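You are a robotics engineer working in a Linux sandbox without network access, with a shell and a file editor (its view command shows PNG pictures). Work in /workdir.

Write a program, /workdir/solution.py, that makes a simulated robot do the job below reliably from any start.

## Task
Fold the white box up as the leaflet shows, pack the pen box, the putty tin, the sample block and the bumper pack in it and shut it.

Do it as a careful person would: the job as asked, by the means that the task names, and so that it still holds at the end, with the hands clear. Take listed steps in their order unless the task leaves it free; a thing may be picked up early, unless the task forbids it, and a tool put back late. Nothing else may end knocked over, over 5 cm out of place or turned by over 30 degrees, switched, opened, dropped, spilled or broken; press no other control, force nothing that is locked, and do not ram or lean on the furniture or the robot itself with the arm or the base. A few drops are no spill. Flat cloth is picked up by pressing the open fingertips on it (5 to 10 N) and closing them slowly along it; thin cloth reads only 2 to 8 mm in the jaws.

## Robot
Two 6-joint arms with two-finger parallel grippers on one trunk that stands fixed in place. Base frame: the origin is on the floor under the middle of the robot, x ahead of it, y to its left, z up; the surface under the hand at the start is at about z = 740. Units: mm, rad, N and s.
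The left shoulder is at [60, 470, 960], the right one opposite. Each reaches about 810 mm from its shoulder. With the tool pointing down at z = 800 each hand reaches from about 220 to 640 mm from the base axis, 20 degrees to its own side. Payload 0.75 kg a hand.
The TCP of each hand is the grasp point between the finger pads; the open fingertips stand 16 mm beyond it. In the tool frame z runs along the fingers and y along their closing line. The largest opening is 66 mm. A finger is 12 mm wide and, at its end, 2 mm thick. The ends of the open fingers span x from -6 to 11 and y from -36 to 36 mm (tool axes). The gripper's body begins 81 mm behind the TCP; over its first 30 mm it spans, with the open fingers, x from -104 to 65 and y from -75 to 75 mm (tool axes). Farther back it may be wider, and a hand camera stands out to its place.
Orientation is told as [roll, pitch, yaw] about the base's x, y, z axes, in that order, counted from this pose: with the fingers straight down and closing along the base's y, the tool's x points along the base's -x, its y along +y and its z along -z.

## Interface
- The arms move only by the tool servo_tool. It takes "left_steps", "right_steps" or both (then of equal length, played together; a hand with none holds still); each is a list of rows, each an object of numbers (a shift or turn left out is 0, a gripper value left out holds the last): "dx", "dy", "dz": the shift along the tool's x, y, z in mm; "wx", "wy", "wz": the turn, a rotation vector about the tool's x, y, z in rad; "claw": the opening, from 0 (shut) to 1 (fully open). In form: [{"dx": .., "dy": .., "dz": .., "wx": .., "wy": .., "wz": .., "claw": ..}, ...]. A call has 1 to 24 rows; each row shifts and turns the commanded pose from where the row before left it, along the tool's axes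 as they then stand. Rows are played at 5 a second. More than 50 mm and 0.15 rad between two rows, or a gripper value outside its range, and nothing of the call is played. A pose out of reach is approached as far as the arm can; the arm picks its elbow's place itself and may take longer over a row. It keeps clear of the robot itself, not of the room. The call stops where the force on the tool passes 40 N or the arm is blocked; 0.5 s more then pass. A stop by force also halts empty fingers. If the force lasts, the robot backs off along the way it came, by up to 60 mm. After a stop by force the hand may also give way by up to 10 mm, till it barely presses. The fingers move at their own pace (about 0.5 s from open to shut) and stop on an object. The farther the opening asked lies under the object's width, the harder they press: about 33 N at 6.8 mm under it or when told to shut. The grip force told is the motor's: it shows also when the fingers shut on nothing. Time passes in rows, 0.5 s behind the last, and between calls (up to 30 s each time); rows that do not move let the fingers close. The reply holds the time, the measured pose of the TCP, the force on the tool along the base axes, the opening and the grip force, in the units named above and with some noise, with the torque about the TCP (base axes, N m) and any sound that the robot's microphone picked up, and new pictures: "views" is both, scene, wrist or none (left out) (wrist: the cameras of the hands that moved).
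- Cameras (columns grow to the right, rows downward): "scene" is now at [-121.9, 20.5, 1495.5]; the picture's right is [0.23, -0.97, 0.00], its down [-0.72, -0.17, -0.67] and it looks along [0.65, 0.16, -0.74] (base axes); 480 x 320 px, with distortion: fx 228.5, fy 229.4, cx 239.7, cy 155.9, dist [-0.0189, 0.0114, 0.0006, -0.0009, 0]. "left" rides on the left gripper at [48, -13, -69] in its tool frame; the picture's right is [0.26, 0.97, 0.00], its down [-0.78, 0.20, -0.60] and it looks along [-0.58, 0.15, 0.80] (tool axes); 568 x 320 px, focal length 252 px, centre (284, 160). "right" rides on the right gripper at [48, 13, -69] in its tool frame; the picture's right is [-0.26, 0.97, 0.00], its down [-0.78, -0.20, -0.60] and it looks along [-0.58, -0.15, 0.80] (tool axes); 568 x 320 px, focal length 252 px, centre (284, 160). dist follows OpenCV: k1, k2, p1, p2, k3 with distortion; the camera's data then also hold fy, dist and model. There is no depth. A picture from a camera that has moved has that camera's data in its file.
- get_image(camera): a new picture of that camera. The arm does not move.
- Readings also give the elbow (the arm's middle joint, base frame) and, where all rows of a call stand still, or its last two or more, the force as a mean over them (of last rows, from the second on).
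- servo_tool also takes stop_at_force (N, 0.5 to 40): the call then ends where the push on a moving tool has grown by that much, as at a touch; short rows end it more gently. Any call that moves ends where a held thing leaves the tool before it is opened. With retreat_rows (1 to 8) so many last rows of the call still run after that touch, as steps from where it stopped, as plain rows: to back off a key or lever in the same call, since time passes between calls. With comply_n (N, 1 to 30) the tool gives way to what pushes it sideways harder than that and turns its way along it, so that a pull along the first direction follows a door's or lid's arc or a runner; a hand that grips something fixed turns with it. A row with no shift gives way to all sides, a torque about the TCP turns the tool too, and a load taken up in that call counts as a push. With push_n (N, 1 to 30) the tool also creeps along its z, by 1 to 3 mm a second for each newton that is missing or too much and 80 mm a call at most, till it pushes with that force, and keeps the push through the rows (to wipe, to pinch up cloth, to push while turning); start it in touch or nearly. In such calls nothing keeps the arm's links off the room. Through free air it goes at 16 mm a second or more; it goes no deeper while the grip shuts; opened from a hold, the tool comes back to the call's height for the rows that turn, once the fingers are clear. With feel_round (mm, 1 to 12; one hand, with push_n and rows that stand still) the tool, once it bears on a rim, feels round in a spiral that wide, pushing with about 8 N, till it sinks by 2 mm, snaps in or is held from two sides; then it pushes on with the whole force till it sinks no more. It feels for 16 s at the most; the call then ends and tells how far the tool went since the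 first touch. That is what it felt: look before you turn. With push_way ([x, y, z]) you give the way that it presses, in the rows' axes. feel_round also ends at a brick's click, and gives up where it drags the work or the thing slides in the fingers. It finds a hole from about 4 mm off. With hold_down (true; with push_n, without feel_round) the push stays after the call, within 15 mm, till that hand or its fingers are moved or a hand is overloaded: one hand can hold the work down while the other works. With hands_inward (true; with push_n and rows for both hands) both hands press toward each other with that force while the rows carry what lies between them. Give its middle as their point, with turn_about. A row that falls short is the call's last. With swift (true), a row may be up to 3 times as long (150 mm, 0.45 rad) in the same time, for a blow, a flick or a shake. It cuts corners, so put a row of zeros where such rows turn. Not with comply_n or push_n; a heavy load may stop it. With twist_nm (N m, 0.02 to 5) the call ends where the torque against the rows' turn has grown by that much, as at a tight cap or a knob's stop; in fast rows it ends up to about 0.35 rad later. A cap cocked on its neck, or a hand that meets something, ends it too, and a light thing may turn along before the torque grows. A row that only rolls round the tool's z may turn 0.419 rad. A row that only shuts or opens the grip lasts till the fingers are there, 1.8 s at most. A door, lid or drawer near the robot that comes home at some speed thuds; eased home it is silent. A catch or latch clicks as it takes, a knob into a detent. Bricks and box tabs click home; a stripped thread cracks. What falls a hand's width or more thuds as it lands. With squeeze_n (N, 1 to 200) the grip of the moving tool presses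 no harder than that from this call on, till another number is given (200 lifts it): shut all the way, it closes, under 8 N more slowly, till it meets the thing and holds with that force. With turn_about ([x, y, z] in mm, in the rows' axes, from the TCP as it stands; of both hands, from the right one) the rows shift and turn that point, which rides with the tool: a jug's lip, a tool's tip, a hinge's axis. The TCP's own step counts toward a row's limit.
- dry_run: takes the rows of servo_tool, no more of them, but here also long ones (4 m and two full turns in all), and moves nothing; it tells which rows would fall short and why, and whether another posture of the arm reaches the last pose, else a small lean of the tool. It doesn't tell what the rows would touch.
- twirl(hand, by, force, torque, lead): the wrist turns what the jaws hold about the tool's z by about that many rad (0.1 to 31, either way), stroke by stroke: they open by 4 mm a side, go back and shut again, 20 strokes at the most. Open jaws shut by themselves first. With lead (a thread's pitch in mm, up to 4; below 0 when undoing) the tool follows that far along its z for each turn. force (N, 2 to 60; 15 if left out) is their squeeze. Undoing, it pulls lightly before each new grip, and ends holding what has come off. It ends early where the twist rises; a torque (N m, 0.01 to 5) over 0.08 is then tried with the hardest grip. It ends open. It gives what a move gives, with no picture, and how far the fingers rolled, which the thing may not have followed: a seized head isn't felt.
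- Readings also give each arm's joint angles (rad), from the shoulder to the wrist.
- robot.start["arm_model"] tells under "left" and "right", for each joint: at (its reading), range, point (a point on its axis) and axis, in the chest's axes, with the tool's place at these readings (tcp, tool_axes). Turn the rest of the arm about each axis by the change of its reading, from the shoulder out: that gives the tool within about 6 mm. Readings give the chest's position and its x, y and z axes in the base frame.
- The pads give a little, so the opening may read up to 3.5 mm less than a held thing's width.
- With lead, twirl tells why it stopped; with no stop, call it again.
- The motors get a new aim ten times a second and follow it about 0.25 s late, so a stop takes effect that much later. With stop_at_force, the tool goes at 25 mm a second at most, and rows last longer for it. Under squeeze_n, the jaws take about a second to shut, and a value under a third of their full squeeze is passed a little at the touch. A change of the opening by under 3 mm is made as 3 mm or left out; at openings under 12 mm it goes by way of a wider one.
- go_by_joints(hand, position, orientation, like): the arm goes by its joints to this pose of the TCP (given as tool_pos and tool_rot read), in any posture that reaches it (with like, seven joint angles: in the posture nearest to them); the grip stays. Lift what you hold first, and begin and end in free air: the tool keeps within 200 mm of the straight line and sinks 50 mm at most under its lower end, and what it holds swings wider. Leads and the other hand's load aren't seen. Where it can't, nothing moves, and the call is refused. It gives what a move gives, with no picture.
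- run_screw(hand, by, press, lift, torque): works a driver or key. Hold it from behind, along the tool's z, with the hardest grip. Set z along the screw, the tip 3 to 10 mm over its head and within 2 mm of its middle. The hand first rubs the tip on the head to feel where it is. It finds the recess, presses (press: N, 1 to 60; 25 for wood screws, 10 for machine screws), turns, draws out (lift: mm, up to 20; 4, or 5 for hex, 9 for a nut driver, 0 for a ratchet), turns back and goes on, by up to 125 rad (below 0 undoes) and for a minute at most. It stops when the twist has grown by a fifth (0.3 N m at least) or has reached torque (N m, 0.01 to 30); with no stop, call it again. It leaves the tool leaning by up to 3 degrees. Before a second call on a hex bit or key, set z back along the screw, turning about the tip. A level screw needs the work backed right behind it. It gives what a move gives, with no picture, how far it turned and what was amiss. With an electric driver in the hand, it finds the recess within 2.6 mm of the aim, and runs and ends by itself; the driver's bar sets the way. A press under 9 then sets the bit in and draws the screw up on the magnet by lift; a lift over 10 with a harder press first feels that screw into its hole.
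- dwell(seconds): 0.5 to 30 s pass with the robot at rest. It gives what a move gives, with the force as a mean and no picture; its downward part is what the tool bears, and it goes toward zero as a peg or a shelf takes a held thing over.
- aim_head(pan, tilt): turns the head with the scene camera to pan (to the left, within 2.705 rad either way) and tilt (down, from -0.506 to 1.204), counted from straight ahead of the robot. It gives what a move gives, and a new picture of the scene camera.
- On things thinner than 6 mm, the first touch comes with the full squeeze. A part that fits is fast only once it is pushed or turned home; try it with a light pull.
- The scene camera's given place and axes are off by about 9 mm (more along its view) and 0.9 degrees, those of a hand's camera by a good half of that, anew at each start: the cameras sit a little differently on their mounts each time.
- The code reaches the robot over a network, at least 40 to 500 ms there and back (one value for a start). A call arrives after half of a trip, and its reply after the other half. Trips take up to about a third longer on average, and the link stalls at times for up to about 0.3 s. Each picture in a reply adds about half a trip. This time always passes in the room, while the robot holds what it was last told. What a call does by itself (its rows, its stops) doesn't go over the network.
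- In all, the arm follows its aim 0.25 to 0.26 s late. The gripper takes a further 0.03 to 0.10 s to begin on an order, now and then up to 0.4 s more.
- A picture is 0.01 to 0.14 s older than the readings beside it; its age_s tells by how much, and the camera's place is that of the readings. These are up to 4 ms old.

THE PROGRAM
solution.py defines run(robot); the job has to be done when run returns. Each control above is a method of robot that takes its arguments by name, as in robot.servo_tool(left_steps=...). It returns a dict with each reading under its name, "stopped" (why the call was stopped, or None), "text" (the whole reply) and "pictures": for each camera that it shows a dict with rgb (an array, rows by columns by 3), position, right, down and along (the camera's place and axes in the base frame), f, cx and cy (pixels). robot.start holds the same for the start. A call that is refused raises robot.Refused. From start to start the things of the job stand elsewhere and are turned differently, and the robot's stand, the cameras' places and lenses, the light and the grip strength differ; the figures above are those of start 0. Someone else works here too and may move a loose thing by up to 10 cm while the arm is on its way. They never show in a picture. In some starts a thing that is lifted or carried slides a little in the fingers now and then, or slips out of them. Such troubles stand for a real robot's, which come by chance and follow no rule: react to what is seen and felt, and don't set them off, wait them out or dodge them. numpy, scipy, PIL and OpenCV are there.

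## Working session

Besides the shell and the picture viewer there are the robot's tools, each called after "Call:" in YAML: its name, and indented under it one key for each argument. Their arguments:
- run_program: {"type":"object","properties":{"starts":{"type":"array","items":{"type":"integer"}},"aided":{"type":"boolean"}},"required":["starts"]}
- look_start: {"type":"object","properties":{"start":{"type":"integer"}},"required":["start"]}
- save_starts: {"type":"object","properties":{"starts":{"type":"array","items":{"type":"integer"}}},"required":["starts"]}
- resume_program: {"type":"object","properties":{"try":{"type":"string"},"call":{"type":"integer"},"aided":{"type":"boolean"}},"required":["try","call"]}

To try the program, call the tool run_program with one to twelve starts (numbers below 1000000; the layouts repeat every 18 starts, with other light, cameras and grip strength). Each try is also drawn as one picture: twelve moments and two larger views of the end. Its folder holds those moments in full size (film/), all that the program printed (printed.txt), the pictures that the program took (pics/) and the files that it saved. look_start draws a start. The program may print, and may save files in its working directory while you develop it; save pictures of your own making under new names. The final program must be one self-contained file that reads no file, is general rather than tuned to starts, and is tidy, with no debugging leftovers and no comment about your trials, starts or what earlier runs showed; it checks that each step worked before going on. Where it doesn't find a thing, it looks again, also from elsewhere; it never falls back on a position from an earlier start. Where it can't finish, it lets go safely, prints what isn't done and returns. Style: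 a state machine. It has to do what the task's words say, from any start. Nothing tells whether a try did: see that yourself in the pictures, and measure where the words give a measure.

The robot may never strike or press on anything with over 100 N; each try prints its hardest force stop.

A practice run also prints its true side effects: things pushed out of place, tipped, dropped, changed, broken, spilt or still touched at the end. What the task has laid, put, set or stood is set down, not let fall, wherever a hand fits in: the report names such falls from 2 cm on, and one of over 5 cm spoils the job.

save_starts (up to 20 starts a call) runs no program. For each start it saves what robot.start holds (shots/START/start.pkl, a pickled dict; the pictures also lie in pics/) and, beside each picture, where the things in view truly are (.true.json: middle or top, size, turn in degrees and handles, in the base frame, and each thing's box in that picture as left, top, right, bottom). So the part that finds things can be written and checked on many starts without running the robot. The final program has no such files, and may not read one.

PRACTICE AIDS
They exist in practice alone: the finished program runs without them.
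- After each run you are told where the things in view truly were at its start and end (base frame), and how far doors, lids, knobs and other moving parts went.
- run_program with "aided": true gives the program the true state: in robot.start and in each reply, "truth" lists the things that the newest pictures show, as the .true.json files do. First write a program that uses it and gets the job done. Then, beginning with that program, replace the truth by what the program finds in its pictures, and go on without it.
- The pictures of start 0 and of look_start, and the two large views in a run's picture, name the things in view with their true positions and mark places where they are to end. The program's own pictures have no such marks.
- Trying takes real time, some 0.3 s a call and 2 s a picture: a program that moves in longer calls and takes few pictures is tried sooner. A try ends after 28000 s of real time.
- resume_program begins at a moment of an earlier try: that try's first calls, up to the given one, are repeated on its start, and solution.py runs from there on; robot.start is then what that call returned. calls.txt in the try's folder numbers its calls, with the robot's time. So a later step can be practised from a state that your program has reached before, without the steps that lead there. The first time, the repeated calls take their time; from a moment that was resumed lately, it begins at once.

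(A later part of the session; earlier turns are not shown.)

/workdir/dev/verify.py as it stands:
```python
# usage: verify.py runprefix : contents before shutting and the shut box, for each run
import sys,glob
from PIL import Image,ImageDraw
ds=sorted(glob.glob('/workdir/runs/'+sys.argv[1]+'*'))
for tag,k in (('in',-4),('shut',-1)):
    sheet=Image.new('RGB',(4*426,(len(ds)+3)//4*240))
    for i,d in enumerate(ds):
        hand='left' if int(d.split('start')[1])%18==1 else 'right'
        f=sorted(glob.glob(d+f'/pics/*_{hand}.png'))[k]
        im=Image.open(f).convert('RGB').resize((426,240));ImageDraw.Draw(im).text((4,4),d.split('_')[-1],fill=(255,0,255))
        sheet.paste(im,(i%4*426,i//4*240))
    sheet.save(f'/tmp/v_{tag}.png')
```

```bash
cd /workdir && md5sum solution.py old/solution_117.py && wc -l solution.py && python3 dev/verify.py 117
```

```text
56b46828b49fff58a8c144df131ecd1f  solution.py
56b46828b49fff58a8c144df131ecd1f  old/solution_117.py
2329 solution.py
```

View /tmp/v_in.png

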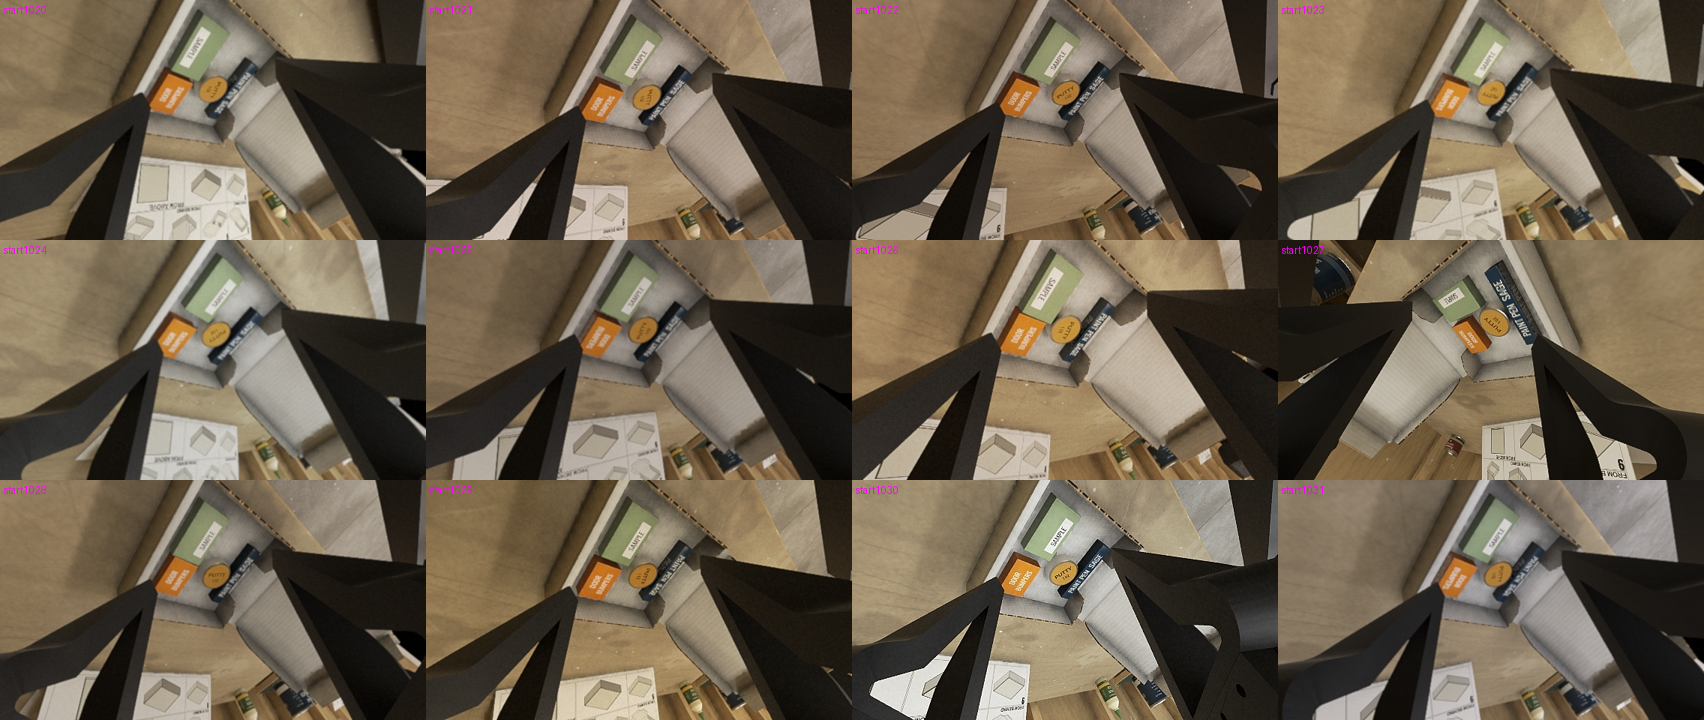

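View /tmp/v_shut.png

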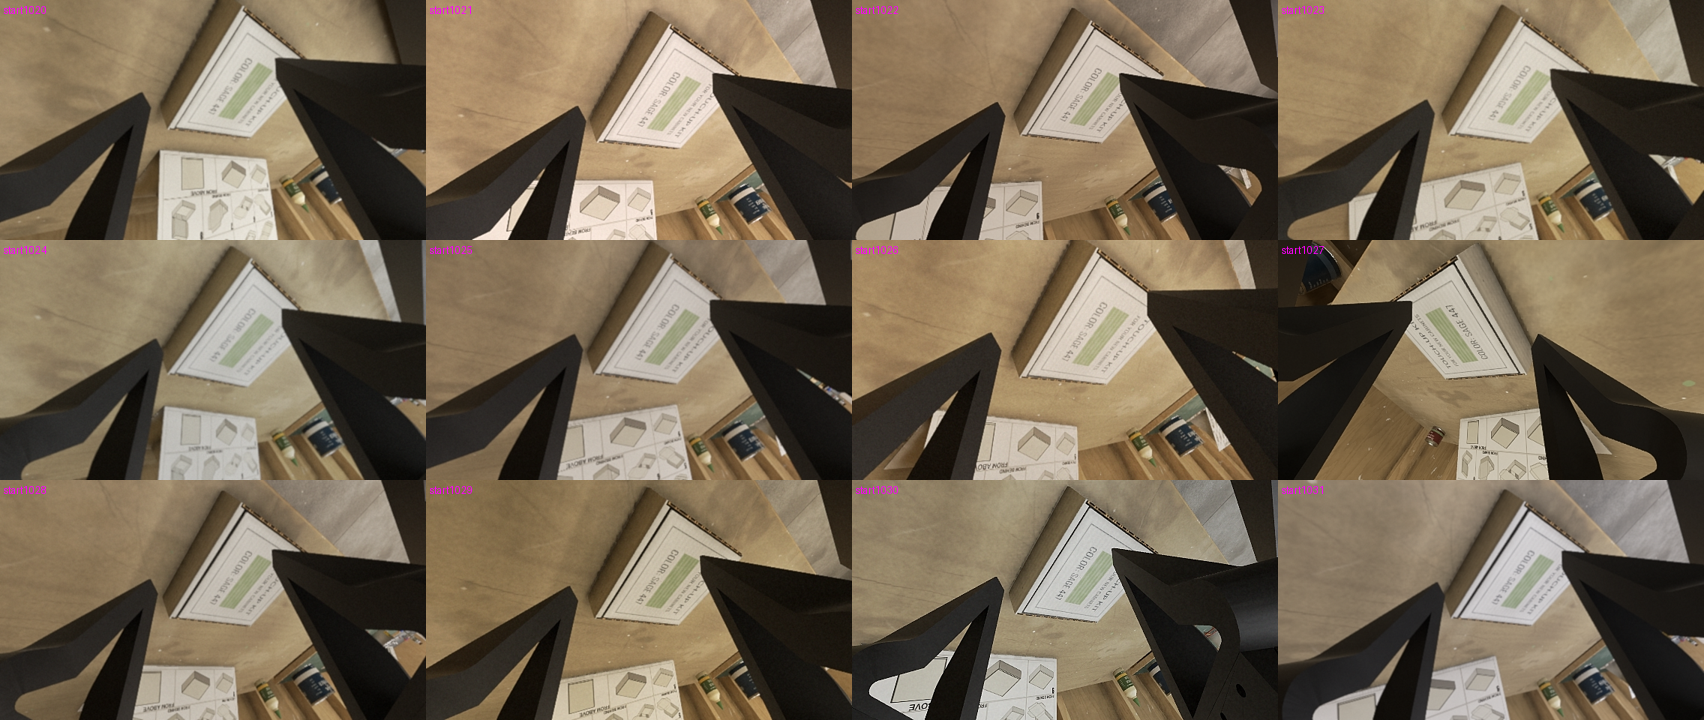

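```bash
cd /workdir && cat dev/verify.py | head -40; ls -d */ ; for s in 1025 1027; do d=$(ls -d */*117*$s* 2>/dev/null | head -1); echo "== $d"; cat $d/printed.txt; ls $d/pics/*.png | wc -l; done
```

```text
# usage: verify.py runprefix : contents before shutting and the shut box, for each run
import sys,glob
from PIL import Image,ImageDraw
ds=sorted(glob.glob('/workdir/runs/'+sys.argv[1]+'*'))
for tag,k in (('in',-4),('shut',-1)):
    sheet=Image.new('RGB',(4*426,(len(ds)+3)//4*240))
    for i,d in enumerate(ds):
        hand='left' if int(d.split('start')[1])%18==1 else 'right'
        f=sorted(glob.glob(d+f'/pics/*_{hand}.png'))[k]
        im=Image.open(f).convert('RGB').resize((426,240));ImageDraw.Draw(im).text((4,4),d.split('_')[-1],fill=(255,0,255))
        sheet.paste(im,(i%4*426,i//4*240))
    sheet.save(f'/tmp/v_{tag}.png')
dev/
old/
pics/
runs/
shots/
src/
start0/
== runs/117_start1025
Trouble with packing: the bumper pack doesn't lie in the box. Trying again.
The box is folded, packed and shut.
162
== runs/117_start1027
Trouble with packing: the pen box is not in the jaws. Trying again.
The box is folded, packed and shut.
157
```

```bash
cd /workdir && for s in 1025 1027; do echo == $s; ls runs/117_start$s; ls runs/117_start$s/pics/*.png | tail -75 | xargs -n1 basename | tr '\n' ' '; echo; done; grep -n "not in the jaws" -B32 -A12 solution.py | sed -n 1,120p
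```

```text
== 1025
calls.txt
film
film.png
pics
printed.txt
solution.py
413_scene.png 414_left.png 415_right.png 426_scene.png 427_left.png 428_right.png 444_scene.png 445_left.png 446_right.png 462_scene.png 463_left.png 464_right.png 480_scene.png 481_left.png 482_right.png 486_scene.png 487_left.png 488_right.png 490_scene.png 492_left.png 495_left.png 502_scene.png 503_left.png 504_right.png 511_left.png 513_left.png 515_left.png 522_scene.png 523_left.png 524_right.png 531_left.png 534_right.png 536_right.png 542_scene.png 543_left.png 544_right.png 551_right.png 553_right.png 555_right.png 561_scene.png 562_left.png 563_right.png 570_right.png 577_scene.png 580_scene.png 581_left.png 582_right.png 586_scene.png 587_left.png 588_right.png 590_scene.png 592_right.png 594_right.png 600_scene.png 601_left.png 602_right.png 609_right.png 611_scene.png 612_left.png 613_right.png 619_scene.png 620_left.png 621_right.png 636_scene.png 637_left.png 638_right.png 651_scene.png 652_left.png 653_right.png 670_scene.png 671_left.png 672_right.png 681_scene.png 682_left.png 683_right.png 
== 1027
calls.txt
film
film.png
pics
printed.txt
solution.py
372_right.png 383_scene.png 384_left.png 385_right.png 396_scene.png 397_left.png 398_right.png 409_scene.png 410_left.png 411_right.png 427_scene.png 428_left.png 429_right.png 445_scene.png 446_left.png 447_right.png 463_scene.png 464_left.png 465_right.png 469_scene.png 470_left.png 471_right.png 473_scene.png 475_left.png 477_left.png 489_scene.png 492_scene.png 493_left.png 494_right.png 498_scene.png 499_left.png 500_right.png 502_scene.png 504_left.png 506_left.png 512_scene.png 513_left.png 514_right.png 521_left.png 523_left.png 525_left.png 532_scene.png 533_left.png 534_right.png 541_left.png 544_right.png 546_right.png 553_scene.png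 554_left.png 555_right.png 562_right.png 564_right.png 566_right.png 572_scene.png 573_left.png 574_right.png 581_right.png 584_scene.png 585_left.png 586_right.png 591_scene.png 592_left.png 593_right.png 608_scene.png 609_left.png 610_right.png 623_scene.png 624_left.png 625_right.png 642_scene.png 643_left.png 644_right.png 653_scene.png 654_left.png 655_right.png 
1372-
1373-
1374-def drag(job, arm, points, shift, force, opening):
1375-    """Bear down on one of these points with the fingertips and slide what lies under them."""
1376-    def stroke(point, lean, roll):
1377-        R = leaning(arm.name, point, lean, roll=roll)
1378-        return [tip_at(point + by, R, low_corner(R), opening) for by in (SLACK, shift, 25 * UP)]
1379-
1380-    start, end, _ = job.plan(arm, stroke, points, (10, 20, 30, 40, 48, 54), (0,) if opening else (0, 90, -90))
1381-    job.approach(arm, start)
1382-    job.rig.follow(arm, start.but(push=-0.85 * force * UP))
1383-    job.rig.follow(arm, start.but(push=force * (0.43 * unit(shift) - UP)), end, step=6)
1384-    job.rig.follow(arm, Key(arm.pose(), push=SLACK))
1385-    job.leave(arm)
1386-
1387-
1388-def grip_wall(job, arm, name, along, leans, depth=17):
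1389-    """Take a standing wall between the jaws from above. Returns the key of the grip."""
1390-    angle = job.box.angles[name]
1391-
1392-    def stroke(lean, flip):
1393-        key = Across(job.box.crease(name), along, lean, flip).key(BOTH, section((angle, WALL - depth)), 90 - angle, 30)
1394-        return [key, key.drawn(45)]
1395-
1396-    key, above = job.plan(arm, stroke, leans, FLIPS)
1397-    job.approach(arm, key, above.pose.p - key.pose.p)
1398-    pinch(job, arm, name)
1399-    return key
1400-
1401-
1402-def pinch(job, arm, name):
1403-    job.rig.grip(arm, 0.0)
1404:    require(1.0 < arm.opening() < 9.0, f"the {name} is not in the jaws")
1405-
1406-
1407-def prying(across, width, box):
1408-    """The keys that press a fingertip into a flat panel's edge, lift it by friction, and let it go again."""
1409-    def key(angle, gap=0, force=(0, 0, 0)):
1410-        return across.key(OUTER, section((angle, width + gap), off=-1.2), 8, standing=True, box=box,
1411-                          push=across.crease.R @ rot_y(rad(angle)) @ force)
1412-
1413-    return [key(0, 8), *(key(angle, force=(7, 0, 0.7)) for angle in (0, 2, 6, 12, 18, 24, 30, 36)), key(24, 20)]
1414-
1415-
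1416-def pry(job, arm, keys):
--
2100-
2101-    def merit(shift):
2102-        room = [min(job.clearance(spine + part * shift, thing.name), 70) for part in (0.25, 0.5, 0.75, 1)]
2103-        return min(room) + room[-1] - abs(norm((thing.pose.p + shift - SHOULDER[arm.name])[:2]) - 430)
2104-
2105-    shift = max((rot_z(rad(way)) @ (far, 0, 0) for way in range(0, 360, 15) for far in (35, 80)), key=merit)
2106-    drag(job, arm, [spine[np.argmax(spine @ shift)] + thing.size[2] / 2 * UP], shift, 7, 0.0)
2107-    job.things[thing.name] = Thing(thing.name, thing.pose.shifted(shift))
2108-
2109-
2110-def take_up(job, name, goal):
2111-    """Look at a thing, grip it and lift it. Returns the arm and the key at which that sets it down at a goal."""
2112-    rig, before = job.rig, np.zeros(3)
2113-    for _ in range(5):
2114-        arm = job.nearer(job.things[name].pose.p)
2115-        thing = job.look_at(arm, name)
2116-        keys = plan_carry(job, arm, thing, goal)
2117-        if not keys:
2118-            draw_out(job, arm, thing)
2119-            continue
2120-        take, put = keys
2121-        job.travel(arm, posture(arm.name, take.drawn(55).pose), take.opening)
2122-        seen = find_thing(job.view(arm), name, thing) or (norm(thing.pose.p - before) < 5 and thing)
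2123-        before = thing.pose.p
2124-        if seen:
2125-            break
2126-    else:
2127-        raise Trouble(f"the {name} can't be got at")
2128-    take = Key(seen.pose @ thing.pose.inverse() @ take.pose)
2129-    rig.follow(arm, take.drawn(30), take)
2130-    rig.grip(arm, 0.0, SQUEEZE)
2131-    rig.wait(1)
2132:    require(-5 < arm.opening() - thing.size[1] < 4, f"the {name} is not in the jaws")
2133-    del job.things[name]
2134-    arm.load = Thing(name, put.pose.inverse() @ goal.pose)
2135-    rig.follow(arm, arm.key().shifted(60 * UP), step=12)
2136-    return arm, put
2137-
2138-
2139-def carry(job, name, goal):
2140-    """Take a thing from where it is and set it down at a goal. Returns the arm that did it."""
2141-    rig, (arm, put) = job.rig, take_up(job, name, goal)
2142-    pose = put.pose
2143-    job.travel(arm, posture(arm.name, pose.shifted(80 * UP)), 0.0)
2144-    if lies_in_box(job, goal):
```

```bash
cd /workdir && python3 - <<'E'
from PIL import Image, ImageDraw
sets={'1027':['475_left','477_left','489_scene','493_left','504_left','506_left'],
      '1025':['555_right','561_scene','570_right','581_left','592_right','609_right']}
sh=Image.new('RGB',(3*568,4*320))
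for k,(s,fs) in enumerate(sets.items()):
    for i,f in enumerate(fs):
        im=Image.open(f'runs/117_start{s}/pics/{f}.png').convert('RGB')
        ImageDraw.Draw(im).text((4,4),s+' '+f,fill=(255,0,255))
        sh.paste(im,(i%3*568,(2*k+i//3)*320))
sh.save('/tmp/retry.png')
E
sed -n 474,492p runs/117_start1027/calls.txt | cut -c1-220
```

```text
474 904.3 s servo_tool
475 907.2 s servo_tool
476 907.3 s get_image
477 907.5 s get_image
478 907.6 s get_image
479 912.4 s servo_tool
480 913.6 s servo_tool
481 914.4 s servo_tool
482 916.2 s servo_tool
483 918.4 s servo_tool
484 920.0 s servo_tool
485 920.1 s get_image
486 923.6 s servo_tool
487 923.8 s get_image
488 926.8 s servo_tool
489 926.9 s get_image
490 929.2 s servo_tool
491 931.6 s servo_tool
492 933.2 s dwell
```

View /tmp/retry.png

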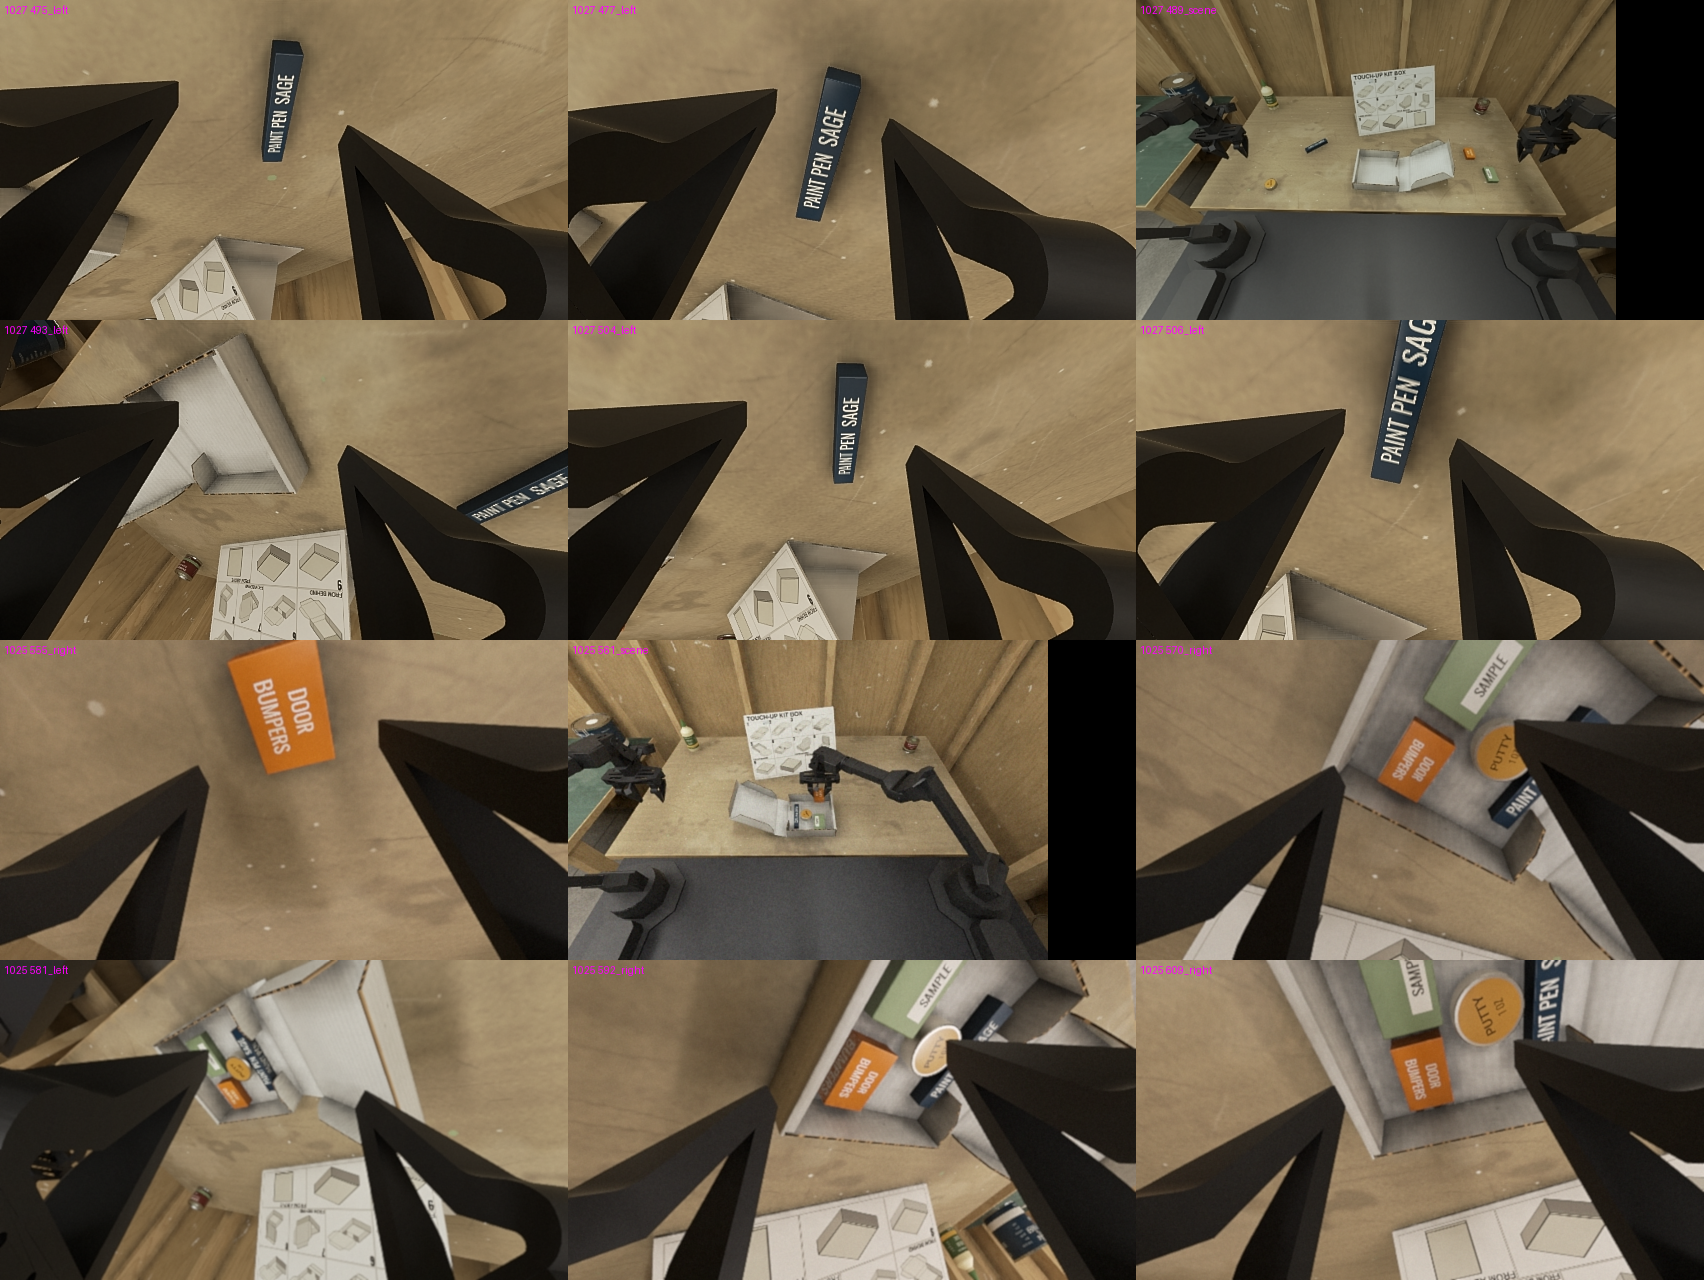

